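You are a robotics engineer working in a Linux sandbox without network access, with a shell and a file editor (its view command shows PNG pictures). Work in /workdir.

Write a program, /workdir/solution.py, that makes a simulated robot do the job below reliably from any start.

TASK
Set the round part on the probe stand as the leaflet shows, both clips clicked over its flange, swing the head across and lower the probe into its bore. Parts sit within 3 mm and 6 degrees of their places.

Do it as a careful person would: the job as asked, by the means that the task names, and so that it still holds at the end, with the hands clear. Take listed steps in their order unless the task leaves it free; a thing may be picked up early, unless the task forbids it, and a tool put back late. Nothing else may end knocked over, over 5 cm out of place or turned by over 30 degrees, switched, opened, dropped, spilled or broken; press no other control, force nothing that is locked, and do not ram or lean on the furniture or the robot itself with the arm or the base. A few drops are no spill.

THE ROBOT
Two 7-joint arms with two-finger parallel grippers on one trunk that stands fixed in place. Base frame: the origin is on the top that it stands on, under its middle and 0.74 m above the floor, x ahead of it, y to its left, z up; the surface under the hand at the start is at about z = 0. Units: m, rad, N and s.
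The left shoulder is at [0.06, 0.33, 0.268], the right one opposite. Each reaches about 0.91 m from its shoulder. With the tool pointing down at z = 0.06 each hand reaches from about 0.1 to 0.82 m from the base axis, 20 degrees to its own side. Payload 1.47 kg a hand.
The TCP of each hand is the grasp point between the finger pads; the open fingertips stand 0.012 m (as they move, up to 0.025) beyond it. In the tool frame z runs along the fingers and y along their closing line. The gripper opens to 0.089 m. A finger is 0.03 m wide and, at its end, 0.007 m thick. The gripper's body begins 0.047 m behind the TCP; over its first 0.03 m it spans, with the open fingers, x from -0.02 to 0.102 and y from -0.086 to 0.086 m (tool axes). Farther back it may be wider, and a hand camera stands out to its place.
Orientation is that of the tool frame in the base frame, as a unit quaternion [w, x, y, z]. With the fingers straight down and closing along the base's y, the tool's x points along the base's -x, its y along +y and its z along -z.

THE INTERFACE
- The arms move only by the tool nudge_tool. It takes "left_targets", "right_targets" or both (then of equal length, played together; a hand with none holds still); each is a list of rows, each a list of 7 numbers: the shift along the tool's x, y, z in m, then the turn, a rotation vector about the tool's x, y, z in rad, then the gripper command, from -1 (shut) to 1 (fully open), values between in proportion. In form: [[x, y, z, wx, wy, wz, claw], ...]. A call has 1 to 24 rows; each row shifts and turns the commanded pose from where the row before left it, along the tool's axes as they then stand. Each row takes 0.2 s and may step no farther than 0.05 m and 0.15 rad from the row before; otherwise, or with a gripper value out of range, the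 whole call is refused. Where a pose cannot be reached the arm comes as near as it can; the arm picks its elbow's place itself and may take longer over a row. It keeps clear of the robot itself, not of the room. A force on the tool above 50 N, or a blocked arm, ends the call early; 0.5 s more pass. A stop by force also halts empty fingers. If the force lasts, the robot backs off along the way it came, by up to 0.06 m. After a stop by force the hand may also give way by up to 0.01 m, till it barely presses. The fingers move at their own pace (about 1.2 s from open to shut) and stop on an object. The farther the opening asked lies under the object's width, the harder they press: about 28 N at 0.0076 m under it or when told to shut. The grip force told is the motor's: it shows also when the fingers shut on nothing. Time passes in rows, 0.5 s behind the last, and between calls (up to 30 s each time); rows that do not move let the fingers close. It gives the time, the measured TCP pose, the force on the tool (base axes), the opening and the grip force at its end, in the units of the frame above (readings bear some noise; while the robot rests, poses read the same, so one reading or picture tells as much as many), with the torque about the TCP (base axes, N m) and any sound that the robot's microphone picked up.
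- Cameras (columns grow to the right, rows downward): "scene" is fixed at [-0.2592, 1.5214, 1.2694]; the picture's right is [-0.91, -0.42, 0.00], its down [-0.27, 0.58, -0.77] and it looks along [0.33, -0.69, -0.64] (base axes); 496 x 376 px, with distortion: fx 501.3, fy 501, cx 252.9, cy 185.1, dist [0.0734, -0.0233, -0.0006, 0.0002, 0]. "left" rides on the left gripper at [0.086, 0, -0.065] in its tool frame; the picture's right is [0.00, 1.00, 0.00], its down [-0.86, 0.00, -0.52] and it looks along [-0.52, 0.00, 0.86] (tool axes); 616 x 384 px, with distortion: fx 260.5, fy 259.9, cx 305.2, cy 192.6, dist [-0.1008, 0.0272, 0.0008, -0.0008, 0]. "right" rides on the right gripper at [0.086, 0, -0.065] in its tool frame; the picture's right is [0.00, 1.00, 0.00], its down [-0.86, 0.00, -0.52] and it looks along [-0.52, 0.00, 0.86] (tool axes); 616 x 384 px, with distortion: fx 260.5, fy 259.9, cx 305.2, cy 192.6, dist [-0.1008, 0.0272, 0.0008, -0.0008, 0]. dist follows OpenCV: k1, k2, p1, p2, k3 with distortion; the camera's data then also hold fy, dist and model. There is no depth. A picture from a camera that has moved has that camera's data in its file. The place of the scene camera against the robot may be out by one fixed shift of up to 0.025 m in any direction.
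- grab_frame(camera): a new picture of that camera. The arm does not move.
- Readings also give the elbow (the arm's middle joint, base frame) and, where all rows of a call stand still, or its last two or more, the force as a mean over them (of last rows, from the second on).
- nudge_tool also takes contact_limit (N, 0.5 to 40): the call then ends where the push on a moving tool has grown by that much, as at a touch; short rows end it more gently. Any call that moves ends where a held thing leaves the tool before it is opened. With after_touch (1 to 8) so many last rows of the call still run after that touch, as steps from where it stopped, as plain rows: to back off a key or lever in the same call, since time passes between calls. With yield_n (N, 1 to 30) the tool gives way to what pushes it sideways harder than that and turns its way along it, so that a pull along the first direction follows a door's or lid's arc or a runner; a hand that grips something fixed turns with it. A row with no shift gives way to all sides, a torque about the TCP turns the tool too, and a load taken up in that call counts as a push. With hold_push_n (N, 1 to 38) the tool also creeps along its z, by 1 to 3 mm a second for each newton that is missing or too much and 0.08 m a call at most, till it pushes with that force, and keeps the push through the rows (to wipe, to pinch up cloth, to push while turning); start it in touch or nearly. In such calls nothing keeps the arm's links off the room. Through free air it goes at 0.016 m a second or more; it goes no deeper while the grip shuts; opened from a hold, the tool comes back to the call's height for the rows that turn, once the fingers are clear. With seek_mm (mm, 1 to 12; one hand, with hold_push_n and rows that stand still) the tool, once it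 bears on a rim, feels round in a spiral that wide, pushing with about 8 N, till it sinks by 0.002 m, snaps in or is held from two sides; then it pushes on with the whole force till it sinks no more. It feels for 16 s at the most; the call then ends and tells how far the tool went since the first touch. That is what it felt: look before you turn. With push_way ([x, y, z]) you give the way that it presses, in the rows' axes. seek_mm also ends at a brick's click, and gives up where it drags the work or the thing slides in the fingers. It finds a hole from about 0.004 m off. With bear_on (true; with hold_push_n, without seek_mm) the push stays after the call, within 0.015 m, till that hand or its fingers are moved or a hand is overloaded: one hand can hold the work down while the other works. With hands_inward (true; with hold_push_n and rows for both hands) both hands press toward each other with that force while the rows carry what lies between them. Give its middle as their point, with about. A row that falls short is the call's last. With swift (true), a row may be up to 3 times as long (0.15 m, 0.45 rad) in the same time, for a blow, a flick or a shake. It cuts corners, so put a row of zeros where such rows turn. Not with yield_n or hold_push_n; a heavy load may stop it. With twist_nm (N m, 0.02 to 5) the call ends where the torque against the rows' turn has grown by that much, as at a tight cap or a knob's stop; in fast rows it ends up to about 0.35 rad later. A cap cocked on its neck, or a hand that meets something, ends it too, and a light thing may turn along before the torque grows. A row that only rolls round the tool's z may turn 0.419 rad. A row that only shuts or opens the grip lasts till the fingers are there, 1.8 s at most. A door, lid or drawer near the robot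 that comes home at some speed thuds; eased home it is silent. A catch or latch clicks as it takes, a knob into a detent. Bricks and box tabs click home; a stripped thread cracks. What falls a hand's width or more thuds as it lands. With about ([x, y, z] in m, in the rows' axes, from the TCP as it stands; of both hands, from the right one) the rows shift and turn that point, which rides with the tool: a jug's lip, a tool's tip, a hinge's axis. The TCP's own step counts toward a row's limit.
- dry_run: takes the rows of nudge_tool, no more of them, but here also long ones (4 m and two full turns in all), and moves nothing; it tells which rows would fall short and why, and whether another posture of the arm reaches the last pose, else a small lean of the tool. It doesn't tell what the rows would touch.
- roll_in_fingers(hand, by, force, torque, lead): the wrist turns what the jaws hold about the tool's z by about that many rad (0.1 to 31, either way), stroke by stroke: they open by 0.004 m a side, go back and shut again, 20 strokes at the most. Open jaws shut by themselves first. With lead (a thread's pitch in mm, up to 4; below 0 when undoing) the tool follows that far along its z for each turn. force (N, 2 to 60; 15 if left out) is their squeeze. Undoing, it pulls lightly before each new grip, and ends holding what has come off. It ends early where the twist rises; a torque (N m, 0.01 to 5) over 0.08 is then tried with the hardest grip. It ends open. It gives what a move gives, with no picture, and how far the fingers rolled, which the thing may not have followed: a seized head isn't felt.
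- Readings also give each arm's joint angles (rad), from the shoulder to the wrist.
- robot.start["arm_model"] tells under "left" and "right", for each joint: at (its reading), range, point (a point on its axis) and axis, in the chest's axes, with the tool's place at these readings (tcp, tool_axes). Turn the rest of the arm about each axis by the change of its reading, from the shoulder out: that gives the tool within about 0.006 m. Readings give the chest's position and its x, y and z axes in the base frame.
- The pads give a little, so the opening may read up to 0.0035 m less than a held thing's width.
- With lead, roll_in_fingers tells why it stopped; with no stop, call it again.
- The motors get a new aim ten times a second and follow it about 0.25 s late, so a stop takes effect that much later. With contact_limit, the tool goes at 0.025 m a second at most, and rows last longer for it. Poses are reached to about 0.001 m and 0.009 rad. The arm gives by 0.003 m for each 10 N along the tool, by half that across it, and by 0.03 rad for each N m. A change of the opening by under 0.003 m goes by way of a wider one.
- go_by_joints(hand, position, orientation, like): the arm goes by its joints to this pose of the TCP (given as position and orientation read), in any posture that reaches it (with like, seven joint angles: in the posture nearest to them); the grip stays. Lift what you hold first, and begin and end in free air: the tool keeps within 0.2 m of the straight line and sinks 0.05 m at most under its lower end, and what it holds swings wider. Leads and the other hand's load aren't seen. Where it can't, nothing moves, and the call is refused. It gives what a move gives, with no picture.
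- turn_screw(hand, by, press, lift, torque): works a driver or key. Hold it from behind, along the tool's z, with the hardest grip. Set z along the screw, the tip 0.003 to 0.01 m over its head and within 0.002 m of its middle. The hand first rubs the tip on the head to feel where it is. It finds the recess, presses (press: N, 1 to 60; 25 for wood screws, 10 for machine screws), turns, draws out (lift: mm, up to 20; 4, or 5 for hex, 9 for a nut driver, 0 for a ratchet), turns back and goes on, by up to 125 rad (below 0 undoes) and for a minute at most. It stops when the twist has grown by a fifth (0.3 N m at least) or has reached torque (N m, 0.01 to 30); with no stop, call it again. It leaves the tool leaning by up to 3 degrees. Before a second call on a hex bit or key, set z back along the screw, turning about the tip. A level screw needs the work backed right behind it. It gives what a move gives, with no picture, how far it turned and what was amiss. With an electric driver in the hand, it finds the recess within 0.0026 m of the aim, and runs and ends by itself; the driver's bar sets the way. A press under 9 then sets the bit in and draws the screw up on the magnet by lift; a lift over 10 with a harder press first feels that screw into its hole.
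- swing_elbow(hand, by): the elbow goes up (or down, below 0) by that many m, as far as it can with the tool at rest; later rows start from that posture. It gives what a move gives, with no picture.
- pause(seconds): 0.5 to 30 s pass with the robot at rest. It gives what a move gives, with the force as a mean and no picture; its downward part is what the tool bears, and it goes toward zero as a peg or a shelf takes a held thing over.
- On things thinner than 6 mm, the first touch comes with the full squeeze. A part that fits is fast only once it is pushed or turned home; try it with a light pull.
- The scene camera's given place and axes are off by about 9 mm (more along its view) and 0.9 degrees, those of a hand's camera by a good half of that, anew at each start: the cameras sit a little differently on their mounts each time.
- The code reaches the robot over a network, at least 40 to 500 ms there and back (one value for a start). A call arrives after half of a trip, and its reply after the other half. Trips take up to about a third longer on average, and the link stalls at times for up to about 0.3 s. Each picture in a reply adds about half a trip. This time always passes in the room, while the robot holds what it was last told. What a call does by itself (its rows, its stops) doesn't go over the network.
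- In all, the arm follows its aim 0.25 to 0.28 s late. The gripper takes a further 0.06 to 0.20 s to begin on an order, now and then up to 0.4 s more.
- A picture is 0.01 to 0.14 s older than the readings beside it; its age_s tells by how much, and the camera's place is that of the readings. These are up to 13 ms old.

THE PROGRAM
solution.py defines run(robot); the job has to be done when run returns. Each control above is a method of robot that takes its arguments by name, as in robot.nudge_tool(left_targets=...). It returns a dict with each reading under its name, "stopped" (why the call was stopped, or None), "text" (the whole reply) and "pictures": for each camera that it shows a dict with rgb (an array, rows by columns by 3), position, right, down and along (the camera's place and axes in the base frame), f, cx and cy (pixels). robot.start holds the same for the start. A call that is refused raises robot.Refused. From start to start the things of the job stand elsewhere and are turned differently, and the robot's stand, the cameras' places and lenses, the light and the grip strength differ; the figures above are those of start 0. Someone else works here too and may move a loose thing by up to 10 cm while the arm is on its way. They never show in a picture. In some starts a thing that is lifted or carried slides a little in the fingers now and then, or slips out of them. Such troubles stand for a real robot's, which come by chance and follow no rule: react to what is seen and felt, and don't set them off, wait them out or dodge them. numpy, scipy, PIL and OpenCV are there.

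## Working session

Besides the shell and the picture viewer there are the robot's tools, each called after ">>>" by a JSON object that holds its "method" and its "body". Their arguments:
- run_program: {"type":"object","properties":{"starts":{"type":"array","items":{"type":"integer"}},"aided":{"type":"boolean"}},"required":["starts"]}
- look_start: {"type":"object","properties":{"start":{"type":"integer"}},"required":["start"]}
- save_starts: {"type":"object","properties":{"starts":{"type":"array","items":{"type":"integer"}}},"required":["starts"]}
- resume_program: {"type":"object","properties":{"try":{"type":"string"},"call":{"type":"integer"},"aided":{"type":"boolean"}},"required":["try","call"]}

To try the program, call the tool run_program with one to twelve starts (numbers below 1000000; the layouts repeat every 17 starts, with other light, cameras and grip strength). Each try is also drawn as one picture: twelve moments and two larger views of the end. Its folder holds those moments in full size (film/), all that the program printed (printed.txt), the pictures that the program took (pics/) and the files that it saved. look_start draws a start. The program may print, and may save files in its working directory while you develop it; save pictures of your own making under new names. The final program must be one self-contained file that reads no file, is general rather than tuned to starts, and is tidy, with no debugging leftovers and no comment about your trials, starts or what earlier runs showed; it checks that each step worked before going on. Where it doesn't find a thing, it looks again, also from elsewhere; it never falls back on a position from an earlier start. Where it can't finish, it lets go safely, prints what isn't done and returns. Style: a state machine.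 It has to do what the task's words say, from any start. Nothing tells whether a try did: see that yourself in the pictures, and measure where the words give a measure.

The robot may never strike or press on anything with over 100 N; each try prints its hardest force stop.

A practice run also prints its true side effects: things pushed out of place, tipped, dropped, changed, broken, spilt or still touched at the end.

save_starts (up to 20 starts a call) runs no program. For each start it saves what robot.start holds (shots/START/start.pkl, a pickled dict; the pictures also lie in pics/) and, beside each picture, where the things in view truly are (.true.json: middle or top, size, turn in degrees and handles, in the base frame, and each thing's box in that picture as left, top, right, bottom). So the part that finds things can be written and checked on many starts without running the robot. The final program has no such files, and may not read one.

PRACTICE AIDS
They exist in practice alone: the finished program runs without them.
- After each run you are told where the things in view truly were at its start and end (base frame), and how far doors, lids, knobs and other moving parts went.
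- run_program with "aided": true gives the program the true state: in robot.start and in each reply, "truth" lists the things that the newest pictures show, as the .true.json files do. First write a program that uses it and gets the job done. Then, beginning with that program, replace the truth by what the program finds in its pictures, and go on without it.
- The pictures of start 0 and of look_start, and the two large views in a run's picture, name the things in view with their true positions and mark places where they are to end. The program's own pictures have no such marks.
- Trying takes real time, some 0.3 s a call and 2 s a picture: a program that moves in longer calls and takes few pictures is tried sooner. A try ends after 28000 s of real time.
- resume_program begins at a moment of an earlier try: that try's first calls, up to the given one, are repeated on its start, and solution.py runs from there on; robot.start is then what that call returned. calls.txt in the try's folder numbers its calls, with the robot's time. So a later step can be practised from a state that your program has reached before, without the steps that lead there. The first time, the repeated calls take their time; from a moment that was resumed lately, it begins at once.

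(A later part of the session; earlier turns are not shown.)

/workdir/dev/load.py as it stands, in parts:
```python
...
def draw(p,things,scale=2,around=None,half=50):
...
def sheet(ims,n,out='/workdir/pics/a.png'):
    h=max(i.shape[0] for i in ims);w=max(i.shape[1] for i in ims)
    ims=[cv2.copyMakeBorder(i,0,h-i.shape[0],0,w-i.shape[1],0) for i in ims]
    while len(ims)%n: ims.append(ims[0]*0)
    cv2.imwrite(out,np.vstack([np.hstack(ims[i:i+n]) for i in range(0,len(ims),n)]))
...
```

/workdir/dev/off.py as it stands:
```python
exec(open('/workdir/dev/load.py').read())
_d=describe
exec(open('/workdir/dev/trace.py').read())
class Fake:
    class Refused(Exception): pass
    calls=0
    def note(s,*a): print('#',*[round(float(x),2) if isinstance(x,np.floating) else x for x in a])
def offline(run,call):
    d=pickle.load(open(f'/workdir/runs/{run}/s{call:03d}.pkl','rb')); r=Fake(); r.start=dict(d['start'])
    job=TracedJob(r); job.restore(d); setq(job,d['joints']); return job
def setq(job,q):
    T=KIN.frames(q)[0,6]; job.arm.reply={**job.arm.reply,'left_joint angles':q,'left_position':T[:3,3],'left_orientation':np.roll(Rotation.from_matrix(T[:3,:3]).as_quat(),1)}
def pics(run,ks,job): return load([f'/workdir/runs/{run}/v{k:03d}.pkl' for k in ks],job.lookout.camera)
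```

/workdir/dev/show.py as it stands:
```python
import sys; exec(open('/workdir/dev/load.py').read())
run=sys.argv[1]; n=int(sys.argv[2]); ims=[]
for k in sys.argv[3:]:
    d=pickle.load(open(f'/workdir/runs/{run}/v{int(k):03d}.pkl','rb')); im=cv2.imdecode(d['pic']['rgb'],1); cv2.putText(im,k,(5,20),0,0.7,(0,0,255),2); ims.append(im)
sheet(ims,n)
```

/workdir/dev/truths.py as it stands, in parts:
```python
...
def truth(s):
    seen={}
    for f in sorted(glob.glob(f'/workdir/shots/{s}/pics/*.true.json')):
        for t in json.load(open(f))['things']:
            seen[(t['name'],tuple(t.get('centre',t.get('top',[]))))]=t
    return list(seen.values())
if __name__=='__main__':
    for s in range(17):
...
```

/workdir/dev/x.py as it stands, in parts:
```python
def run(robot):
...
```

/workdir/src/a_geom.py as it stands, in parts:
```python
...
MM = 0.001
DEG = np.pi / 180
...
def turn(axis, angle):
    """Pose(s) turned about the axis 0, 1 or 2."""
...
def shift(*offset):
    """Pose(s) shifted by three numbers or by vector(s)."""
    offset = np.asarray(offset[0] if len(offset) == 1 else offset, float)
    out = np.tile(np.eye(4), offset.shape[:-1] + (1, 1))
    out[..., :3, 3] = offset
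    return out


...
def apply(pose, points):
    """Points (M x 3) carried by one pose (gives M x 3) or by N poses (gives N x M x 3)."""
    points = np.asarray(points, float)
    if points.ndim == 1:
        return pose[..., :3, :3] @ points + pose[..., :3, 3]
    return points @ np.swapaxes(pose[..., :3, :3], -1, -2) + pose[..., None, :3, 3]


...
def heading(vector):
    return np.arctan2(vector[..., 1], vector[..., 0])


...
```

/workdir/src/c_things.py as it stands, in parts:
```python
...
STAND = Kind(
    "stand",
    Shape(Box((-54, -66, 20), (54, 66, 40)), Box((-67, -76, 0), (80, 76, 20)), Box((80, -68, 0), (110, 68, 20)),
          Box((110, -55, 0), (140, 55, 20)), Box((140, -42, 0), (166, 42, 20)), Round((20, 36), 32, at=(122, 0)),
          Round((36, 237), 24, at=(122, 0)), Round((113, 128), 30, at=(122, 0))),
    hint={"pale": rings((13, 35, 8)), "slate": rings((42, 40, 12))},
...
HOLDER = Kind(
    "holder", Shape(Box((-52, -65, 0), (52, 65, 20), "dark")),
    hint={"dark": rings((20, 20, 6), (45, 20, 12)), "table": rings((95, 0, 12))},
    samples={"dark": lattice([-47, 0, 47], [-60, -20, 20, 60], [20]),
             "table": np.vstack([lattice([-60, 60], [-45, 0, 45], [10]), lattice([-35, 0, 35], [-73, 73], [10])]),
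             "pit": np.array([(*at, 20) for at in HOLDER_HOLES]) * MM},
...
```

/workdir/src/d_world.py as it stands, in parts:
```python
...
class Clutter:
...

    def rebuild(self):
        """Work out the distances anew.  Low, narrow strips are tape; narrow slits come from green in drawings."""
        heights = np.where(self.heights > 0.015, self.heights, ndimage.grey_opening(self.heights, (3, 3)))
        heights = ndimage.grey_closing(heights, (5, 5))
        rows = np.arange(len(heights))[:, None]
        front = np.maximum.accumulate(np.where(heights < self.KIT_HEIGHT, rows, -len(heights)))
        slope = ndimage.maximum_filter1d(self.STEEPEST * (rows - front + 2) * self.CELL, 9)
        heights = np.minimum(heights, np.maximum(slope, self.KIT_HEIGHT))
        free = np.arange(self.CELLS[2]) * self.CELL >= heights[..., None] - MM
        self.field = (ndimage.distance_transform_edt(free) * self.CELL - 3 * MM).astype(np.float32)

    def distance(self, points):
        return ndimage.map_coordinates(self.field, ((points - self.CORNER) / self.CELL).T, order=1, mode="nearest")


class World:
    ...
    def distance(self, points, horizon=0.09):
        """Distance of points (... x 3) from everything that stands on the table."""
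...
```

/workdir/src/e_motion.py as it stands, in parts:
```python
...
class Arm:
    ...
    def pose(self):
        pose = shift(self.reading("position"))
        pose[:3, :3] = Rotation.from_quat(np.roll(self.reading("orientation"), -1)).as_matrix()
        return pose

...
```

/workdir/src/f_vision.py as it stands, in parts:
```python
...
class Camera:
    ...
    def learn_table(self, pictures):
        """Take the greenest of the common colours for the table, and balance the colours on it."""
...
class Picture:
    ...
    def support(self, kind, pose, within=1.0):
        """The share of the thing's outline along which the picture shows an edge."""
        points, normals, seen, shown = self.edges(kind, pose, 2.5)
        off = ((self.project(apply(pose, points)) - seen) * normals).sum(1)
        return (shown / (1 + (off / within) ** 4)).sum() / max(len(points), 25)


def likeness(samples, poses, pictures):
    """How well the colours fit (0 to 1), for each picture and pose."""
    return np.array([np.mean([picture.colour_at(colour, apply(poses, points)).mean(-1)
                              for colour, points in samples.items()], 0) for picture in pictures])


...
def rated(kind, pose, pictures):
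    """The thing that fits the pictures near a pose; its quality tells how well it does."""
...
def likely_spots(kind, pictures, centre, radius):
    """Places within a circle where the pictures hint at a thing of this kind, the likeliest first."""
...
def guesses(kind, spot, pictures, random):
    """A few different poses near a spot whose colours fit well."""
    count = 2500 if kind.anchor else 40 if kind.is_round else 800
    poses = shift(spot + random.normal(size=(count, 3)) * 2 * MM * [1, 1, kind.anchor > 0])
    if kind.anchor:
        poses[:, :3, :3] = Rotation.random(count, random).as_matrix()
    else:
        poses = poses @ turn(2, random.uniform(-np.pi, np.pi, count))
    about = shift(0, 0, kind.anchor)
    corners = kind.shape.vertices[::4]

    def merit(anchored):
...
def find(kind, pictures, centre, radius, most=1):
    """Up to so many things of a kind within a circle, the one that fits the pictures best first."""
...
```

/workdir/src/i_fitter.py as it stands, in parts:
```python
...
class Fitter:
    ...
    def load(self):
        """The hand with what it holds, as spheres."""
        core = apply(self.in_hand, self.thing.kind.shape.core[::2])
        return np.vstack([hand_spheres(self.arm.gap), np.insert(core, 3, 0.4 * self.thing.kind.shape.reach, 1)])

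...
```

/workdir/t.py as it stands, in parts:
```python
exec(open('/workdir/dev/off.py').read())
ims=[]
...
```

```bash
cd /workdir; for s in 26 27 28 29 30 31 32 33; do echo "== $s"; grep -E "SETBACK|REFUSED" runs/022_start$s/log.txt | awk '{$1="";print}' | cut -c1-45 | sort | uniq -c; sed -n '/END/,$p' runs/022_start$s/log.txt | tail -n +2 | grep -v -E "glass|round part"; done;  grep -h -E "glass|round part" runs/02[12]*/log.txt | awk '{print $2,$4}' | sort | uniq -c | tr '\n' ' '
```

```text
== 26
      1  SETBACK the arm stopped on its way (stopped 
      1  go_by_joints REFUSED it found no way there; 
#     holder q0.83 mid [281.  320.1   9.4] tilt 0.0 axis -120 x 8/0
#     centring pin q0.88 mid [193.6 332.9  18.2] tilt 1.5 axis 19 x 129/1
#     centring pin q0.79 mid [389.1 380.   18.4] tilt 1.2 axis -29 x 156/1
#     centring pin q0.78 mid [240.6 425.4  18.4] tilt 0.4 axis -98 x -38/-0
#     clip q0.65 mid [403.8 420.3   6.7] tilt 87.5 axis 8 x -82/-1
#     clip q0.59 mid [197.9 257.4   6.7] tilt 88.9 axis 152 x -118/-5
== 27
      1  SETBACK the stand is not to be seen
== 28
#     holder q0.81 mid [269.  339.4   9. ] tilt 0.0 axis -132 x 0/0
#     centring pin q0.78 mid [123.7 574.   17.8] tilt 0.8 axis 2 x 105/0
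#     centring pin q0.78 mid [380.5 380.3  18. ] tilt 1.3 axis -12 x 174/1
#     centring pin q0.77 mid [173.1 582.2  17.7] tilt 1.5 axis -37 x 78/1
#     clip q0.64 mid [231.5 191.    6.7] tilt 88.9 axis 11 x -79/-4
#     clip q0.59 mid [246.6 617.4   7. ] tilt 89.3 axis -25 x -115/-7
== 29
      4  go_by_joints REFUSED it found no way there; 
#     holder q0.74 mid [268.8 241.2   6.9] tilt 0.0 axis -147 x -0/0
#     centring pin q0.82 mid [476.7 352.7  15.7] tilt 1.6 axis -95 x -159/-1
#     centring pin q0.79 mid [236.2 140.6  15.2] tilt 1.4 axis -101 x 111/1
#     centring pin q0.76 mid [140.7 211.4  15.6] tilt 1.3 axis 55 x -40/0
#     clip q0.57 mid [145.2 457.4   7. ] tilt 51.2 axis -116 x -116/-51
#     clip q0.56 mid [186.  273.7   4.1] tilt 87.1 axis 129 x 40/-5
== 30
#     holder q0.79 mid [258.1 331.5   8.9] tilt 0.0 axis -167 x -3/0
#     centring pin q0.80 mid [160.7 485.   17.5] tilt 0.4 axis 174 x -43/0
#     centring pin q0.80 mid [197.4 249.3   5.1] tilt 89.0 axis -106 x 167/-72
#     centring pin q0.75 mid [205.6 207.3   5.3] tilt 89.3 axis -84 x -174/-29
#     clip q0.69 mid [324.6 247.7   6.1] tilt 86.2 axis 55 x -35/-6
#     clip q0.54 mid [239.2 614.6   7.4] tilt 91.8 axis -7 x -98/-4
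== 31
#     holder q0.78 mid [267.6 139.6   8.5] tilt 0.0 axis -97 x 0/0
#     centring pin q0.81 mid [ 95.3 435.5  17.8] tilt 1.4 axis 61 x -95/1
#     centring pin q0.79 mid [258.  227.7  17.9] tilt 0.6 axis -91 x -85/-1
#     centring pin q0.73 mid [213.4   0.8  17.8] tilt 1.1 axis -51 x -39/-1
#     clip q0.65 mid [374.8 107.1   6.4] tilt 87.7 axis -128 x 142/-3
#     clip q0.58 mid [147.6 230.6   7. ] tilt 88.3 axis -137 x 133/-6
== 32
#     holder q0.70 mid [268.7 341.2   8.8] tilt 0.0 axis -107 x 0/0
#     centring pin q0.77 mid [143.4 462.4  17.8] tilt 1.6 axis -31 x -10/-2
#     centring pin q0.74 mid [186.8 336.3  18.1] tilt 2.4 axis -14 x -59/-2
#     centring pin q0.70 mid [441.3 220.3  18.1] tilt 1.2 axis 113 x -97/1
#     clip q0.66 mid [355.4 318.3   6.3] tilt 87.4 axis 24 x -66/-4
#     clip q0.53 mid [147.7 593.3  16.4] tilt 89.7 axis 139 x -131/67
== 33
      2  go_by_joints REFUSED it found no way there; 
#     holder q0.80 mid [269.3 241.    8.6] tilt 0.0 axis -140 x -0/0
#     centring pin q0.85 mid [ 57.1 228.3  18.1] tilt 3.0 axis -69 x -149/-1
#     centring pin q0.84 mid [296.  154.1  17.8] tilt 0.9 axis -93 x -95/-1
#     centring pin q0.80 mid [157.5 272.9  17.8] tilt 1.4 axis -29 x 136/1
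#     clip q0.66 mid [398.  310.5   6.3] tilt 87.0 axis 149 x 59/-3
#     clip q0.58 mid [243.  132.4   6.2] tilt 88.0 axis -165 x 105/-3
      1 glass q0.44       1 glass q0.45       1 glass q0.46       2 glass q0.48       2 glass q0.49       1 glass q0.50       2 glass q0.54       1 glass q0.57       1 glass q0.60       2 glass q0.62       1 glass q0.63       1 glass q0.64       1 glass q0.65       1 glass q0.68       2 glass q0.71       2 glass q0.72       1 glass q0.73       4 glass q0.74       2 glass q0.77       3 glass q0.78       2 glass q0.79       2 glass q0.80       2 glass q0.81       2 glass q0.82       2 glass q0.83       2 glass q0.90       1 round q0.63       2 round q0.65       1 round q0.66       6 round q0.70       3 round q0.72       3 round q0.73       2 round q0.74       3 round q0.75       6 round q0.76       2 round q0.77       2 round q0.78       4 round q0.79       4 round q0.80       2 round q0.81       1 round q0.82       2 round q0.85       2 round q0.86       1 round q0.89       3 round q0.97 
```

```bash
cd /workdir; grep -n -B7 -A3 "SETBACK" runs/022_start26/log.txt | cut -c1-330; echo; grep -E "go_by|STATE|PIC" runs/022_start28/log.txt | sed 's/go_by_joints//; s/gap 88.. 0..//' | cut -c1-170 | head -70
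```

```text
51-39 t89.3 go_by_joints -> [245.5 615.4 229.4] F [-0.4, -0.9, -0.5] gap 88.8 0.0 [-2.1 -0.3  0.3  2.9 -1.6 -1.1  0.7]
52-40 t90.3 go_by_joints -> [288.  644.2 275.1] F [-0.2, -0.5, 0.4] gap 88.8 0.0 [-2.  -0.3  0.3  2.8 -1.4 -1.   0.8]
53-41 t92.5 go_by_joints -> [403.6 880.  373.4] F [0.9, 0.6, -0.2] gap 88.8 0.0 [-1.6  0.1  0.5  2.  -0.7  0.1  0.5]
54-42 t95.2 go_by_joints -> [620.4 691.6 367.9] F [-1.0, -0.1, 0.0] gap 88.8 0.1 [-1.   0.4  0.5  1.3  0.1  1.1  0.1]
55-43 t97.5 go_by_joints -> [435.4 747.7 270.1] F [0.1, -0.8, 0.4] gap 88.8 0.0 [-0.9  0.5  0.2  1.3 -0.2  1.6  0. ]
56-44 t98.5 go_by_joints -> [427.1 766.5 277.3] F [-0.4, 0.3, -0.2] gap 88.8 0.1 [-0.9  0.5  0.2  1.3 -0.3  1.6  0.1]
57-45 t99.5 go_by_joints -> [414.6 756.4 225.3] F [-0.6, -3.9, 7.0] gap 88.8 0.1 stops so far: 1, the hardest at 50 N stopped (left hand): the force on the tool passed its limit at 50 N (the readings are from after the stop); the commanded pose is now the measured one [-0.9  0.5  0.1  1.4 -0.3  1.5 -0. ] POSTURE [-0.9  0.7  0.  
58:# SETBACK the arm stopped on its way (stopped (left hand): the force on the tool passed its limit at 50 N (the readings are from after the stop); the commanded pose is now the measured one)
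59-# STATE inspect call 45
60-46 t102.3 go_by_joints -> [229.6 400.  222.8] F [0.0, -0.3, 0.4] gap 88.8 0.1 stops so far: 1, the hardest at 50 N [-0.2 -0.8 -0.1  2.7 -0.1  1.6 -0.3]
61-47 t103.7 go_by_joints -> [226.3 424.4 106.1] F [-0.3, 0.3, 0.2] gap 88.8 0.0 stops so far: 1, the hardest at 50 N [-0.3 -0.8 -0.2  3.  -0.2  1.1 -0.3]

# STATE get_ready call 0
3 t6.9  -> [ 67.2 729.8 379. ] F [0.2, -0.2, -0.8] 
# STATE find_stand call 3
4 t8.5  -> [197.3 720.  348.4] F [0.5, 0.3, 0.4]  [-1.3 -0.1  0.3  1.8 -0.3  1.6  2.1]
5 PIC v000
6 t10.9  -> [306.8 480.8 348.5] F [0.1, -0.7, -0.4]  [-0.9 -0.4  0.4  2.  -0.   1.8  2.6]
7 PIC v001
8 t13.4  -> [210.   91.5 348.5] F [-0.2, 1.1, 1.2]  [-0.6 -0.9  0.9  2.   0.5  2.1  2.8]
9 PIC v002
10 t16.6  -> [457.1 200.5 348.1] F [0.4, -1.2, 0.0]  [-1.8 -0.9  1.3  1.5  0.7  2.2  2.8]
11 PIC v003
12 t20.9  -> [269.  520.8 153. ] F [-0.4, 0.0, -0.3]  [-1.1 -0.7  0.3  2.9  0.4  0.9  2. ]
13 PIC v004
14 t23.7  -> [318.6 434.8  95.7] F [-0.5, -0.2, 0.4]  [ 0.   0.   0.1  2.6 -0.7  1.3  2.7]
15 PIC v005
16 t26.2  -> [318.7 434.3 246.7] F [1.1, 0.0, 0.1]  [ 0.1 -0.3  0.1  2.4 -0.6  1.6  2.4]
17 t28.5  -> [231.8 486.2 245.4] F [-0.2, -0.8, 0.1]  [-0.9 -0.6 -0.1  2.5  0.2  1.5  1.1]
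18 t29.8  -> [262.8 542.8 150.2] F [-0.9, 0.1, 0.4]  [-0.9 -0.3 -0.1  2.6  0.3  1.1  0.7]
19 PIC v006
20 t32.0  -> [216.  560.8 231.1] F [-0.3, -0.3, 0.3]  [-0.8 -0.5 -0.   2.5 -0.1  1.4 -0.1]
21 t33.2  -> [293.4 533.7 201.7] F [-0.7, -0.1, 0.1]  [-0.7 -0.4  0.   2.5 -0.   1.2 -0.2]
22 PIC v007
23 t36.6  -> [293.1 533.7 351.1] F [-0.5, -0.1, -0.4]  [-0.7 -0.4  0.   2.1 -0.   1.6 -0.2]
24 t38.5  -> [459.7 669.5 186.9] F [0.3, 0.4, -0.2]  [-0.6  0.5 -0.1  1.4 -0.1  1.5 -0.4]
25 PIC v008
26 t40.5  -> [461.7 578.2 273. ] F [1.4, 0.2, 0.2]  [-0.5  0.3 -0.1  1.5  0.   1.7  0.2]
27 t42.6  -> [387.9 371.4 224.6] F [0.6, -0.1, 1.1]  [-0.2 -0.5  0.1  2.6 -0.   1.1  1. ]
28 PIC v009
# STATE inspect call 28
29 t63.5  -> [342.  439.8 279.7] F [-1.1, -0.3, 0.4]  [-0.5 -0.7  0.1  2.5  0.   1.3  1.2]
30 t65.5  -> [222.1 625.4 225.5] F [-0.1, 0.4, 0.5]  [-1.4 -0.7  0.4  2.7  0.3  0.9  2.3]
31 t67.0  -> [156.7 668.   92.7] F [-0.5, 0.1, 0.4]  [-1.7 -0.3  0.4  2.8  0.3  0.5  2.6]
32 PIC v010
33 t70.4  -> [227.3 566.  146.8] F [-0.1, 0.0, -0.5]  [-1.4 -0.2  0.3  2.5  0.4  1.3  1.6]
34 t72.3  -> [144.4 663.7 134.4] F [0.2, 1.0, -0.6]  [-1.4 -0.2  0.   2.5  0.1  0.9  0.6]
35 PIC v011
36 t74.3  -> [124.4 618.1 129.1] F [-0.4, 0.7, 0.1]  [-1.4 -0.3 -0.1  2.6  0.2  1.1  0.4]
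37 t77.3  -> [143.9 574.8 132.5] F [0.9, 0.2, -0.1]  [-1.  -0.6 -0.1  2.8 -0.4  1.  -1.5]
38 t78.6  -> [151.2 653.6  94.1] F [0.3, -0.2, -0.1]  [-1.1 -0.3 -0.1  2.8 -0.7  0.6 -1.4]
39 PIC v012
# STATE inspect call 39
40 t86.6  -> [216.7 355.6 130.1] F [0.6, 0.4, 0.4]  [-0.6 -0.7  0.5  2.8  0.2  1.4 -0.5]
41 t88.1  -> [370.1 390.  105.5] F [-0.2, -0.7, 0.1]  [-0.3 -0.2  0.2  2.7 -0.1  0.8 -0.8]
42 PIC v013
43 t91.3  -> [394.1 386.8 105.6] F [-0.3, 0.1, -0.5]  [-0.  -0.3 -0.1  2.8 -0.2  0.5 -2.6]
44 PIC v014
45 t94.9  -> [404.2 356.6 286.7] F [0.1, -1.0, -0.6]  [-0.4 -0.4  0.3  2.2  0.1  1.4 -0.9]
46 t97.1  -> [383.3 382.  107.4] F [0.0, -0.9, 0.4]  [-0.8 -0.   0.5  2.4  0.2  1.1  0.4]
47 PIC v015
# STATE inspect call 47
48 t100.2  -> [352.8 350.8 130.9] F [-0.4, 0.2, 0.0]  [-0.8 -0.2  0.5  2.5  0.3  1.2  0.3]
49 t101.5  -> [187.5 390.4 111.2] F [1.3, -0.4, -0.2]  [-0.8 -0.3  0.4  2.7  0.1  1.4  0.4]
50 t102.9  -> [168.3 567.6 105.3] F [-0.4, -0.8, -1.0]  [-1.2 -0.4  0.1  2.8  0.1  0.9  0.1]
51 PIC v016
52 t105.7  -> [160.  589.9 105.2] F [-0.4, 0.3, 0.2]  [-0.9 -0.5 -0.2  2.9 -0.4  0.8 -1.4]
53 PIC v017
54 t110.6  -> [187.4 585.9 105.5] F [-1.1, -0.2, 0.1]  [-1.4 -0.5  0.3  2.9  0.5  0.7  1.9]
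55 PIC v018
# STATE inspect call 55
56 t115.1  -> [120.3 559.6 105. ] F [0.5, 0.4, 0.5]  [-1.2 -0.5 -0.1  2.9 -0.1  0.9  0. ]
57 PIC v019
58 t118.2  -> [138.  578.1 105.5] F [-0.2, -0.4, 0.0]  [-1.6 -0.6  0.3  3.   0.5  0.8  1.7]
59 PIC v020
60 t122.4  -> [127.1 573.5 106.5] F [-0.2, -0.9, -0.2]  [-1.  -0.5 -0.1  2.9 -0.5  0.9 -1. ]
61 PIC v021
# STATE inspect call 61
62 t126.6  -> [188.2 713.1 192.8] F [-1.5, -0.1, 0.9]  [-1.  -0.3 -0.6  2.8 -1.5 -0.2  0.1]
63 t128.2  -> [252.8 640.3  80.1] F [0.4, 0.2, 0.6]  [-1.4  0.4 -0.2  2.9 -1.  -1.  -0.1]
64 PIC v022
65 t130.4  -> [191.1 761.6 134.7] F [0.0, 0.5, -0.7]  [-2.1 -0.   0.5  2.7 -1.1 -0.3  0.2]
```

View /workdir/runs/022_start28/film.png

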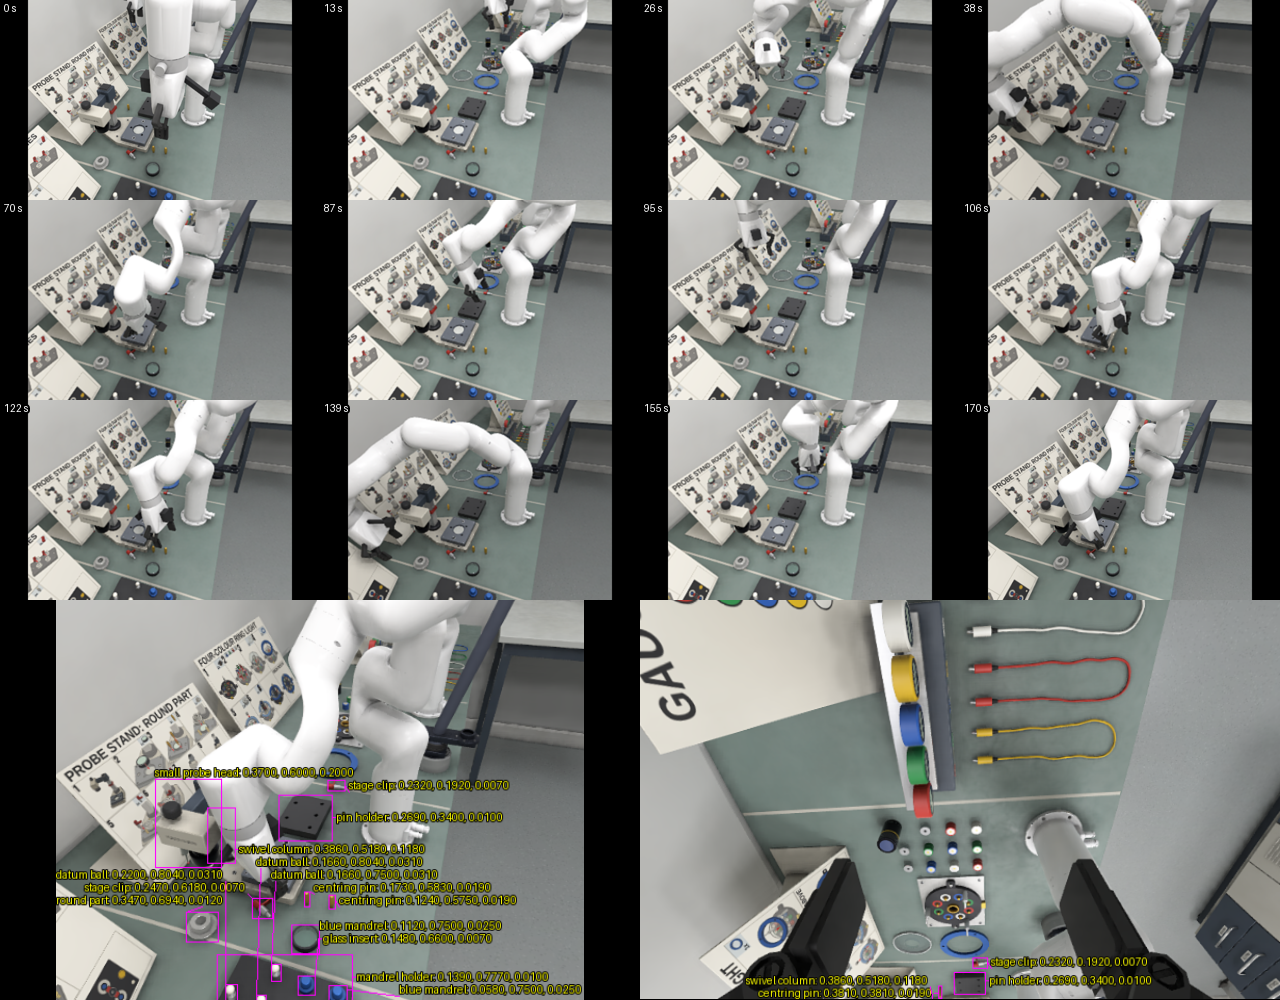

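```bash
cd /workdir; python - <<'E'
p='src/d_world.py'; s=open(p).read()
a=s.index('    def rebuild(self):'); b=s.index('    def distance(self, points):')
s=s[:a]+'''    def leaflet_faces(self, heights):
        """Heights that cover the leaflets.  Their ends overhang, so each rises from its foot whatever shows under it."""
        tall = ndimage.binary_opening((heights > 2 * self.KIT_HEIGHT) & (self.ground[..., 0] > 0.25), np.ones((9, 9)))
        foot = ndimage.binary_dilation(tall, np.ones((1, 3)), 25, mask=heights > 0)
        foot = ndimage.binary_dilation(foot, np.ones((3, 3)), 8, mask=heights > 0)
        faces = np.zeros_like(heights)
        for behind in range(36):
            faces[behind:][foot[:len(foot) - behind]] = self.STEEPEST * (behind + 1) * self.CELL
        return ndimage.maximum_filter1d(faces, 3).clip(0, self.TALLEST)

    def rebuild(self):
        """Work out the distances anew.  Low, narrow strips are tape; narrow slits come from green in drawings."""
        heights = np.where(self.heights > 0.015, self.heights, ndimage.grey_opening(self.heights, (3, 3)))
        heights = ndimage.grey_closing(heights, (5, 5))
        heights = np.maximum(np.minimum(heights, self.KIT_HEIGHT), self.leaflet_faces(heights))
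        free = np.arange(self.CELLS[2]) * self.CELL >= heights[..., None] - MM
        self.field = (ndimage.distance_transform_edt(free) * self.CELL - 3 * MM).astype(np.float32)

'''+s[b:]
open(p,'w').write(s)
E
cat > dev/maps.py <<'E'
exec(open('/workdir/dev/off.py').read())
def last(run,i=-1): return int(sorted(glob.glob(f'/workdir/runs/{run}/s[0-9]*.pkl'))[i][-7:-4])
def leaflets(run):
    L={}
    for f in glob.glob(f'/workdir/runs/{run}/v00*.pkl'):
        T=pickle.load(open(f,'rb'))['truth']
        for t in (T['things'] if isinstance(T,dict) else T or []):
            if 'leaflet' in t['name']: L[round(t['centre'][1],1)]=t
    return list(L.values())
def mapimg(run,i=-1,raw=False,k=2):
    job=offline(run,last(run,i)); c=job.world.clutter
    h=c.heights if raw else (c.field<0).sum(2)*c.CELL
    im=cv2.resize(cv2.applyColorMap((h/0.28*255).astype(np.uint8),cv2.COLORMAP_JET),None,fx=k,fy=k,interpolation=0)
    worst=[]
    for t in leaflets(run):
        T=shift(t['centre'][0],t['centre'][1],0)@turn(2,(t['yaw']+90)*DEG)
        P=apply(T,np.array([[-.0965,-.21,0],[.0965,-.21,0],[.0965,.21,0],[-.0965,.21,0]]))
        cv2.polylines(im,[(((P-c.CORNER)/c.CELL+.5)*k)[:,1::-1].astype(np.int32)],True,(255,255,255),1)
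        u=np.linspace(0,1,20)[:,None,None]; B=np.array([-.0965,0,0])*(1-u)+np.array([.06,0,.265])*u+np.linspace(-.21,.21,30)[:,None]*[0,1,0]
        B=apply(T,B.reshape(-1,3)); B=B[(B[:,1]>-0.28)&(B[:,1]<1.05)]
        if len(B): worst.append(round(c.distance(B).max()*1e3))
    im=im[::-1,::-1].copy(); cv2.putText(im,run[-2:]+str(worst),(3,im.shape[0]-8),0,0.5,(255,255,255),1); return im
if __name__=='__main__':
    sheet([mapimg('022_start26',raw=True),mapimg('022_start28',raw=True)]+[mapimg(r,i) for r,i in (('022_start26',-1),('022_start28',-1),('022_start26',0),('021_start18',-1),('021_start19',-1),('021_start25',-1),('022_start33',0))],3)
E
python dev/maps.py
```

```text
(no output)
```

View /workdir/pics/a.png

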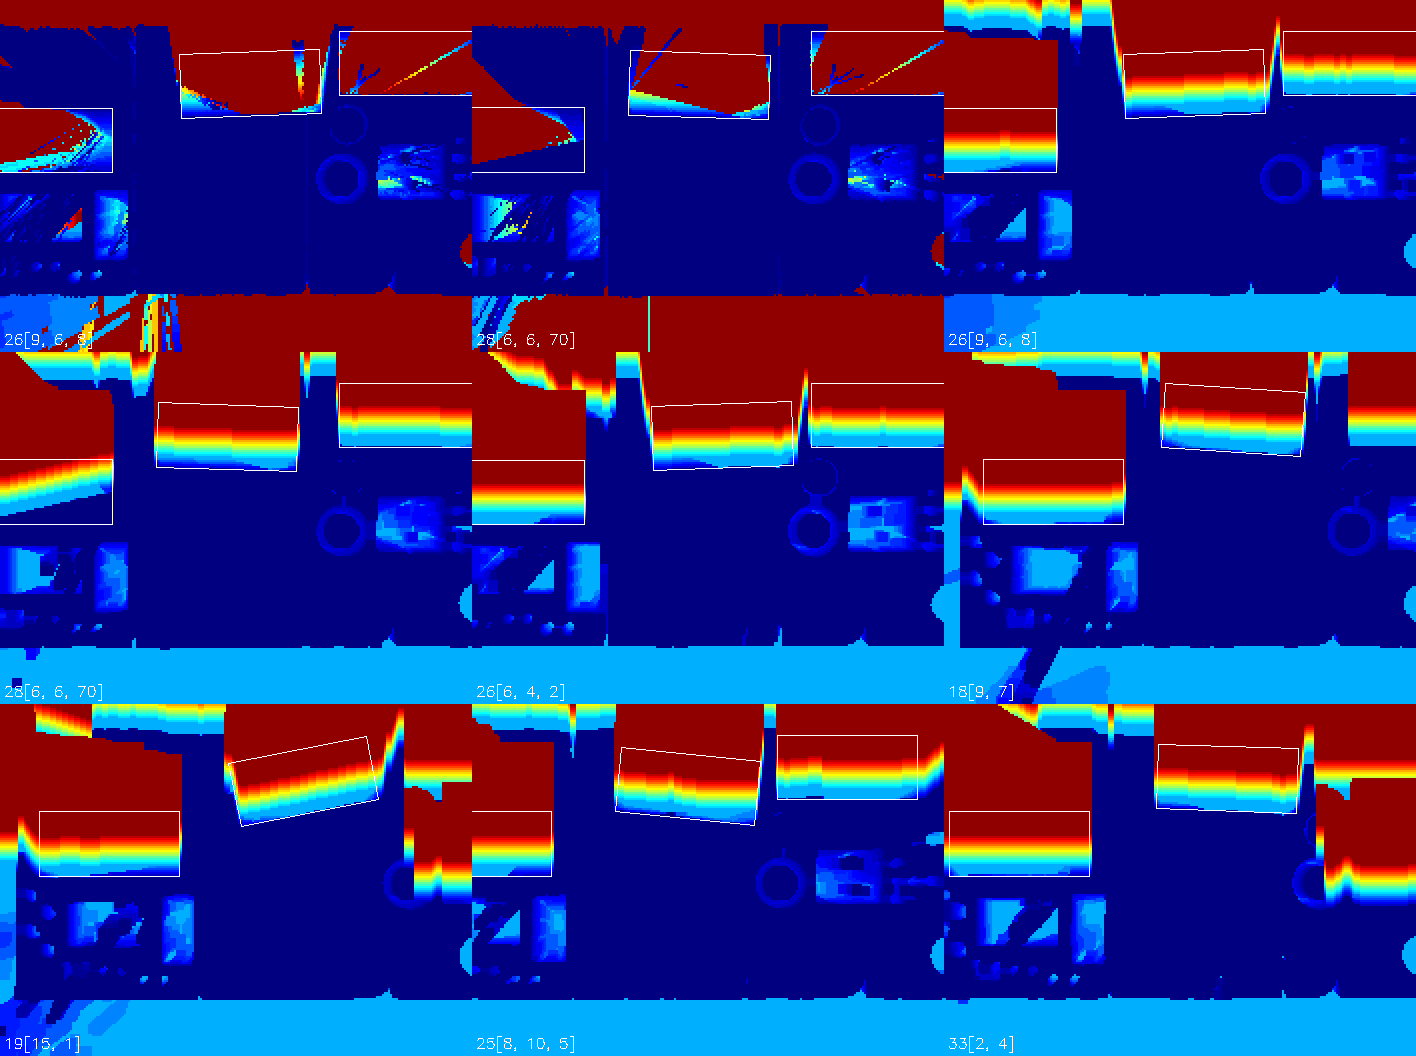

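```bash
cd /workdir; sed -i 's/self.STEEPEST \* (behind + 1) \* self.CELL/self.STEEPEST * (behind + 2) * self.CELL/; s/return ndimage.maximum_filter1d(faces, 3).clip(0, self.TALLEST)/return ndimage.maximum_filter1d(faces, 5).clip(0, self.TALLEST)/' src/d_world.py
cat > t.py <<'E'
exec(open('/workdir/dev/off.py').read())
for run in sorted(glob.glob('/workdir/runs/02[12]_*')):
    P=load(sorted(glob.glob(run+'/v*.pkl'))[:4]); cam=P[0].camera; cam.learn_table(P)
    random=np.random.default_rng(0)
    spots=list(itertools.islice(likely_spots(STAND,P,np.array([.25,.4,0]),.5),5))
    f=[rated(STAND,pose,P) for s in spots for pose in guesses(STAND,s,P,random)]
    f.sort(key=lambda t:-t.quality)
    print(run[-2:],cam.gains.round(2),round(cam.table_green,3),len(spots),[(round(float(t.quality),2),(t.pose[:2,3]*1e3).round().tolist(),round(heading(t.pose[:,0])/DEG)) for t in f[:3]], likeness(STAND.samples,f[0].pose[None],P).T)
E
python t.py; python dev/show.py 022_start27 2 0 1 2 3
```

```text
17 [1.01 0.97 0.99] 0.055 4 [(0.71, [260.0, 514.0], 0), (0.29, [260.0, 514.0], -91), (0.0, [564.0, 497.0], 42)] [[0.942 1.    0.939 0.993]]
18 [1.02 0.96 0.98] 0.055 3 [(0.63, [263.0, 317.0], 0), (0.0, [62.0, 321.0], -147), (0.0, [75.0, 324.0], 108)] [[0.7   0.974 0.999 0.959]]
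19 [1.05 0.95 0.95] 0.054 3 [(0.7, [262.0, 316.0], 0), (0.0, [313.0, 592.0], -39), (0.0, [328.0, 585.0], 24)] [[0.957 0.971 0.978 0.929]]
20 [1.07 0.95 0.93] 0.056 3 [(0.49, [265.0, 421.0], 0), (0.0, [561.0, 507.0], -42), (0.0, [54.0, 312.0], 61)] [[0.912 1.    0.976 0.888]]
22 [1.05 0.94 0.96] 0.056 3 [(0.52, [264.0, 317.0], 1), (0.0, [332.0, 602.0], 15), (0.0, [312.0, 597.0], -33)] [[0.778 0.987 0.973 0.925]]
23 [1.   0.95 1.  ] 0.053 3 [(0.74, [264.0, 371.0], 0), (0.0, [65.0, 315.0], -144), (0.0, [558.0, 465.0], -67)] [[1. 1. 1. 1.]]
24 [1.05 0.94 0.95] 0.056 5 [(0.67, [259.0, 514.0], 0), (0.0, [571.0, 34.0], -79), (0.0, [570.0, 494.0], -66)] [[0.928 1.    0.997 0.991]]
25 [1.05 0.93 0.96] 0.056 5 [(0.63, [258.0, 616.0], 0), (0.0, [552.0, 520.0], -170), (0.0, [562.0, 507.0], -124)] [[1.    1.    0.627 0.965]]
26 [0.96 0.88 1.04] 0.056 4 [(0.46, [271.0, 517.0], 0), (0.0, [57.0, 317.0], 67), (0.0, [569.0, 504.0], 29)] [[0.619 0.923 1.    0.988]]
27 [1.05 0.92 0.95] 0.057 4 [(0.06, [245.0, 499.0], 76), (0.0, [567.0, 506.0], 44), (0.0, [568.0, 506.0], -92)] [[0.492 0.597 0.619 0.612]]
28 [1.02 0.93 0.98] 0.058 5 [(0.66, [269.0, 520.0], 0), (0.0, [588.0, 44.0], -84), (0.0, [571.0, 502.0], -119)] [[0.856 1.    1.    0.986]]
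29 [1.05 0.95 0.95] 0.052 2 [(0.56, [268.0, 420.0], 0), (0.0, [564.0, 512.0], -65), (0.0, [561.0, 515.0], -19)] [[0.843 1.    0.988 0.953]]
30 [1.05 0.94 0.95] 0.055 5 [(0.66, [262.0, 515.0], 0), (0.06, [242.0, 496.0], 78), (0.0, [538.0, -3.0], 121)] [[0.898 1.    0.966 0.908]]
31 [1.02 0.96 0.98] 0.053 3 [(0.57, [259.0, 312.0], 0), (0.0, [363.0, 586.0], 22), (0.0, [354.0, 577.0], 69)] [[0.952 1.    0.994 0.798]]
32 [0.98 0.92 1.02] 0.055 5 [(0.52, [260.0, 519.0], 0), (0.0, [72.0, 322.0], -160), (0.0, [592.0, 42.0], 11)] [[0.865 1.    1.    1.   ]]
33 [1.05 0.96 0.95] 0.055 2 [(0.63, [262.0, 417.0], 0), (0.0, [64.0, 305.0], -153)] [[0.942 1.    0.937 0.901]]
```

View /workdir/pics/a.png

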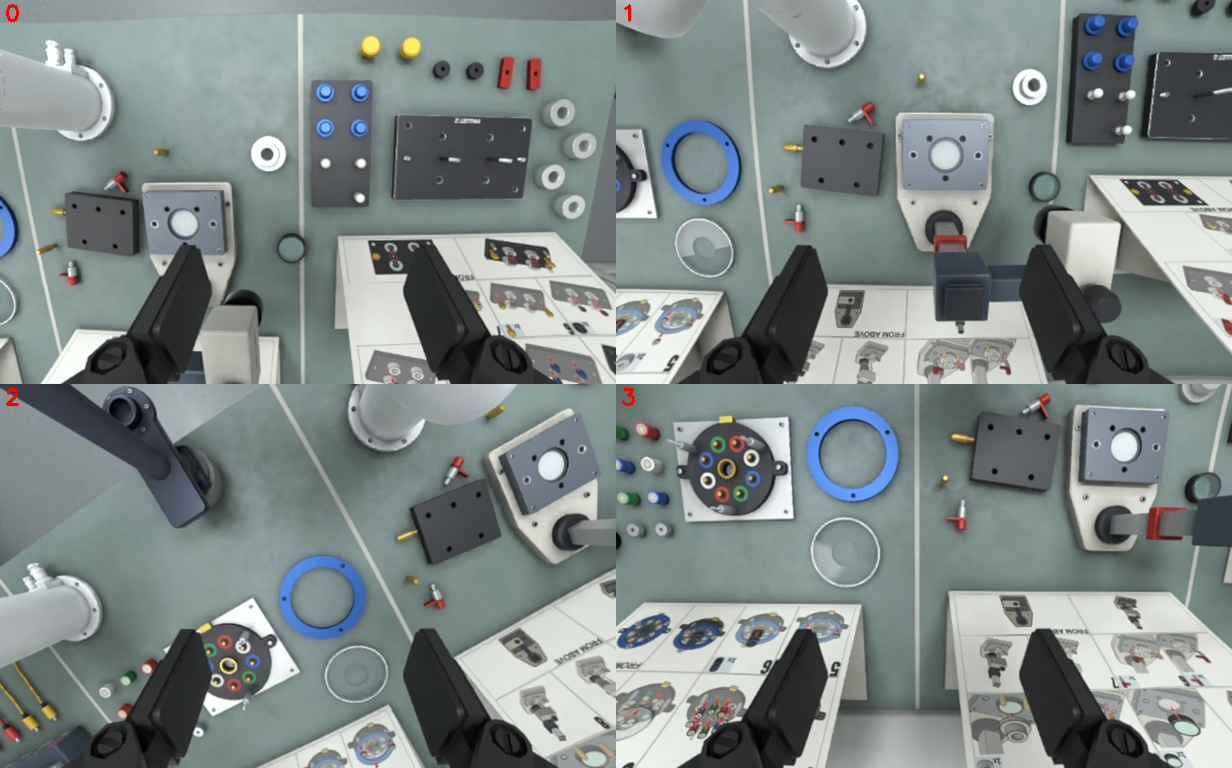

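```bash
cd /workdir; python - <<'E'
p='src/f_vision.py'; s=open(p).read()
s=s.replace('''    count = 2500 if kind.anchor else 40 if kind.is_round else 800
    poses = shift(spot + random.normal(size=(count, 3)) * 2 * MM * [1, 1, kind.anchor > 0])''','''    count = 2500 if kind.anchor else 40 if kind.is_round else 6000
    poses = shift(spot + random.normal(size=(count, 3)) * 0.09 * kind.shape.reach * [1, 1, kind.anchor > 0])''')
open(p,'w').write(s)
E
cat >> dev/off.py <<'E'
def last(run,i=-1): return int(sorted(glob.glob(f'/workdir/runs/{run}/s[0-9]*.pkl'))[i][-7:-4])
SURVEYS=[r.split('/')[-1] for r in sorted(glob.glob('/workdir/runs/02[12]_*')) if glob.glob(r+'/s0*.pkl')]
def truthof(P,name):
    L={}
    for p in P:
        for t in (p.truth['things'] if isinstance(p.truth,dict) else p.truth or []):
            if t['name']==name: L[tuple(np.round(t['centre'][:2],2))]=t
    return list(L.values())
E
sed -i '/^def last/d' dev/maps.py
cat > t.py <<'E'
exec(open('/workdir/dev/off.py').read())
for run in sorted(glob.glob('/workdir/runs/02[12]_*')):
    P=load(sorted(glob.glob(run+'/v*.pkl'))[:4]); cam=P[0].camera; cam.learn_table(P); t0=time.time()
    f=find(STAND,P,np.array([.25,.4,0]),.5,2); s=f'{run[-2:]} '+str([(round(float(t.quality),2),(t.pose[:2,3]*1e3).round().tolist(),round(heading(t.pose[:,0])/DEG)) for t in f])+f' {time.time()-t0:.1f}s'
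    r=run.split('/')[-1]
    if r in SURVEYS:
        job=offline(r,last(r,0)); P=pics(r,range(10),job); t0=time.time()
        f=find(HOLDER,P,apply(job.stand.pose,[0,-.08,0]),.36); tr=truthof(P,'pin holder')[0]
        s+=' | '+str([(round(float(t.quality),2),(t.pose[:2,3]*1e3).round().tolist(),round(heading(t.pose[:,0])/DEG)) for t in f])+f" {time.time()-t0:.1f}s true {tr['centre'][:2]} {tr['yaw']+90}"
    print(s)
E
python t.py
```

```text
17 [(0.7, [260.0, 514.0], 0)] 2.7s | [(0.77, [269.0, 340.0], 0)] 5.8s true [0.269, 0.34] 0.0
18 [(0.63, [263.0, 317.0], 0)] 2.0s | [(0.77, [229.0, 128.0], 30)] 5.9s true [0.229, 0.129] 30.0
19 [(0.7, [262.0, 316.0], 0)] 1.9s | [(0.81, [268.0, 139.0], 0)] 5.9s true [0.269, 0.14] 0.0
20 [(0.5, [265.0, 421.0], -1)] 1.9s | [(0.78, [268.0, 240.0], 0)] 3.0s true [0.269, 0.24] 0.0
22 [(0.52, [264.0, 317.0], 1)] 1.0s | [(0.83, [269.0, 140.0], 0)] 5.5s true [0.269, 0.14] 0.0
23 [(0.74, [264.0, 371.0], 0)] 2.3s | [(0.79, [270.0, 190.0], 0)] 5.6s true [0.269, 0.19] 0.0
24 [(0.67, [259.0, 514.0], 0)] 1.4s | [(0.76, [345.0, 283.0], -4)] 3.2s true [0.345, 0.284] -4.0
25 [(0.63, [258.0, 616.0], 0)] 1.2s | [(0.82, [269.0, 440.0], 0)] 4.1s true [0.269, 0.44] 0.0
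26 [(0.47, [271.0, 517.0], 0)] 2.2s | [(0.82, [281.0, 320.0], 8)] 5.6s true [0.28, 0.32] 8.0
27 [(0.69, [263.0, 517.0], 0)] 2.4s
28 [(0.66, [269.0, 520.0], 0)] 3.4s | [(0.81, [269.0, 339.0], 0)] 5.6s true [0.269, 0.34] 0.0
29 [(0.56, [268.0, 420.0], 1)] 1.3s | [(0.74, [269.0, 241.0], 0)] 7.0s true [0.269, 0.24] 0.0
30 [(0.66, [262.0, 515.0], 0)] 2.4s | [(0.79, [258.0, 332.0], -3)] 3.5s true [0.258, 0.332] -3.0
31 [(0.58, [259.0, 312.0], 0)] 2.0s | [(0.78, [268.0, 140.0], 0)] 6.4s true [0.269, 0.14] 0.0
32 [(0.52, [260.0, 519.0], 0)] 2.4s | [(0.71, [269.0, 341.0], 0)] 5.7s true [0.269, 0.34] 0.0
33 [(0.55, [261.0, 416.0], 0)] 1.7s | [(0.8, [269.0, 241.0], 0)] 5.5s true [0.269, 0.24] 0.0
```

```bash
cd /workdir; grep -H "^# cam" runs/02[12]*/log.txt | sort -u | cut -c15-17,26-; cat > t.py <<'E'
exec(open('/workdir/dev/off.py').read())
for r in ('022_start29','021_start22'):
    job=offline(r,last(r,0)); P=pics(r,range(10),job)
    print(r,[( (p.eye-job.stand.pose[:3,3])*1e3).round().tolist() for p in P[4:8]],[round(p.support(STAND,job.stand.pose,0.5),2) for p in P[:8]])
    if r[-2:]=='29': sheet([draw(p,[job.stand],3,apply(job.stand.pose,[0,0,.04]),110) for p in P[4:8]],2)
E
python t.py
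```

```text
17/# cam [ 1.1  2.1 -1.5 -6.8  6.4 -2.3] stand [264.3 517.8  -1. ]
18/# cam [ 3.7  0.1 -1.5 -3.3 -8.7  4.2] stand [264.5 317.6  -0.9]
19/# cam [ 0.9  0.3  1.  -1.5  2.5  2.1] stand [262.9 317.6  -0.7]
20/# cam [-3.   0.7  9.2  9.2  2.4 -6.5] stand [263.3 418.2  -0.5]
22/# cam [ 1.2  0.4 -4.1  3.5 -1.1  9. ] stand [263.7 318.6  -0.4]
23/# cam [-0.1  1.4  2.   2.4 -5.6  2.3] stand [264.6 368.5  -0.7]
24/# cam [ 2.6  0.1  3.3 -7.7 -0.2  3.6] stand [263.9 516.9  -0.9]
25/# cam [-2.6  4.7  2.7 -0.8  7.9  4.5] stand [263.5 617.6  -0.5]
26/# cam [ -1.8   1.1  -5.1   5.7   5.6 -10.5] stand [264.3 518.1  -0.5]
28/# cam [-2.8 -1.7 -1.7  7.8 -1.5  0.6] stand [263.9 517.3  -0.9]
29/# cam [-3.7 -5.2 -2.7 -0.1  2.8  7.3] stand [263.5 418.5  -2.9]
30/# cam [ -2.   -1.2  -1.2 -10.2   9.7  -2.7] stand [263.9 517.4  -1.1]
31/# cam [ 1.9  2.7  0.2  0.5  9.2 -6.9] stand [262.7 317.6  -1. ]
32/# cam [ 0.4  1.   7.3 -0.7 -2.6  4.3] stand [263.4 518.8  -0.7]
33/# cam [ 2.7  2.4  6.1  2.6 -1.5  5. ] stand [264.3 418.9  -0.9]
022_start29 [[-50.0, 87.0, 201.0], [78.0, -67.0, 202.0], [-88.0, -95.0, 176.0], [114.0, 69.0, 250.0]] [np.float64(0.4), np.float64(0.44), np.float64(0.39), np.float64(0.46), np.float64(0.64), np.float64(0.64), np.float64(0.5), np.float64(0.56)]
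021_start22 [[68.0, -72.0, 204.0], [-49.0, 81.0, 205.0], [-114.0, -66.0, 180.0], [109.0, 60.0, 253.0]] [np.float64(0.43), np.float64(0.53), np.float64(0.52), np.float64(0.5), np.float64(0.64), np.float64(0.64), np.float64(0.51), np.float64(0.62)]
```

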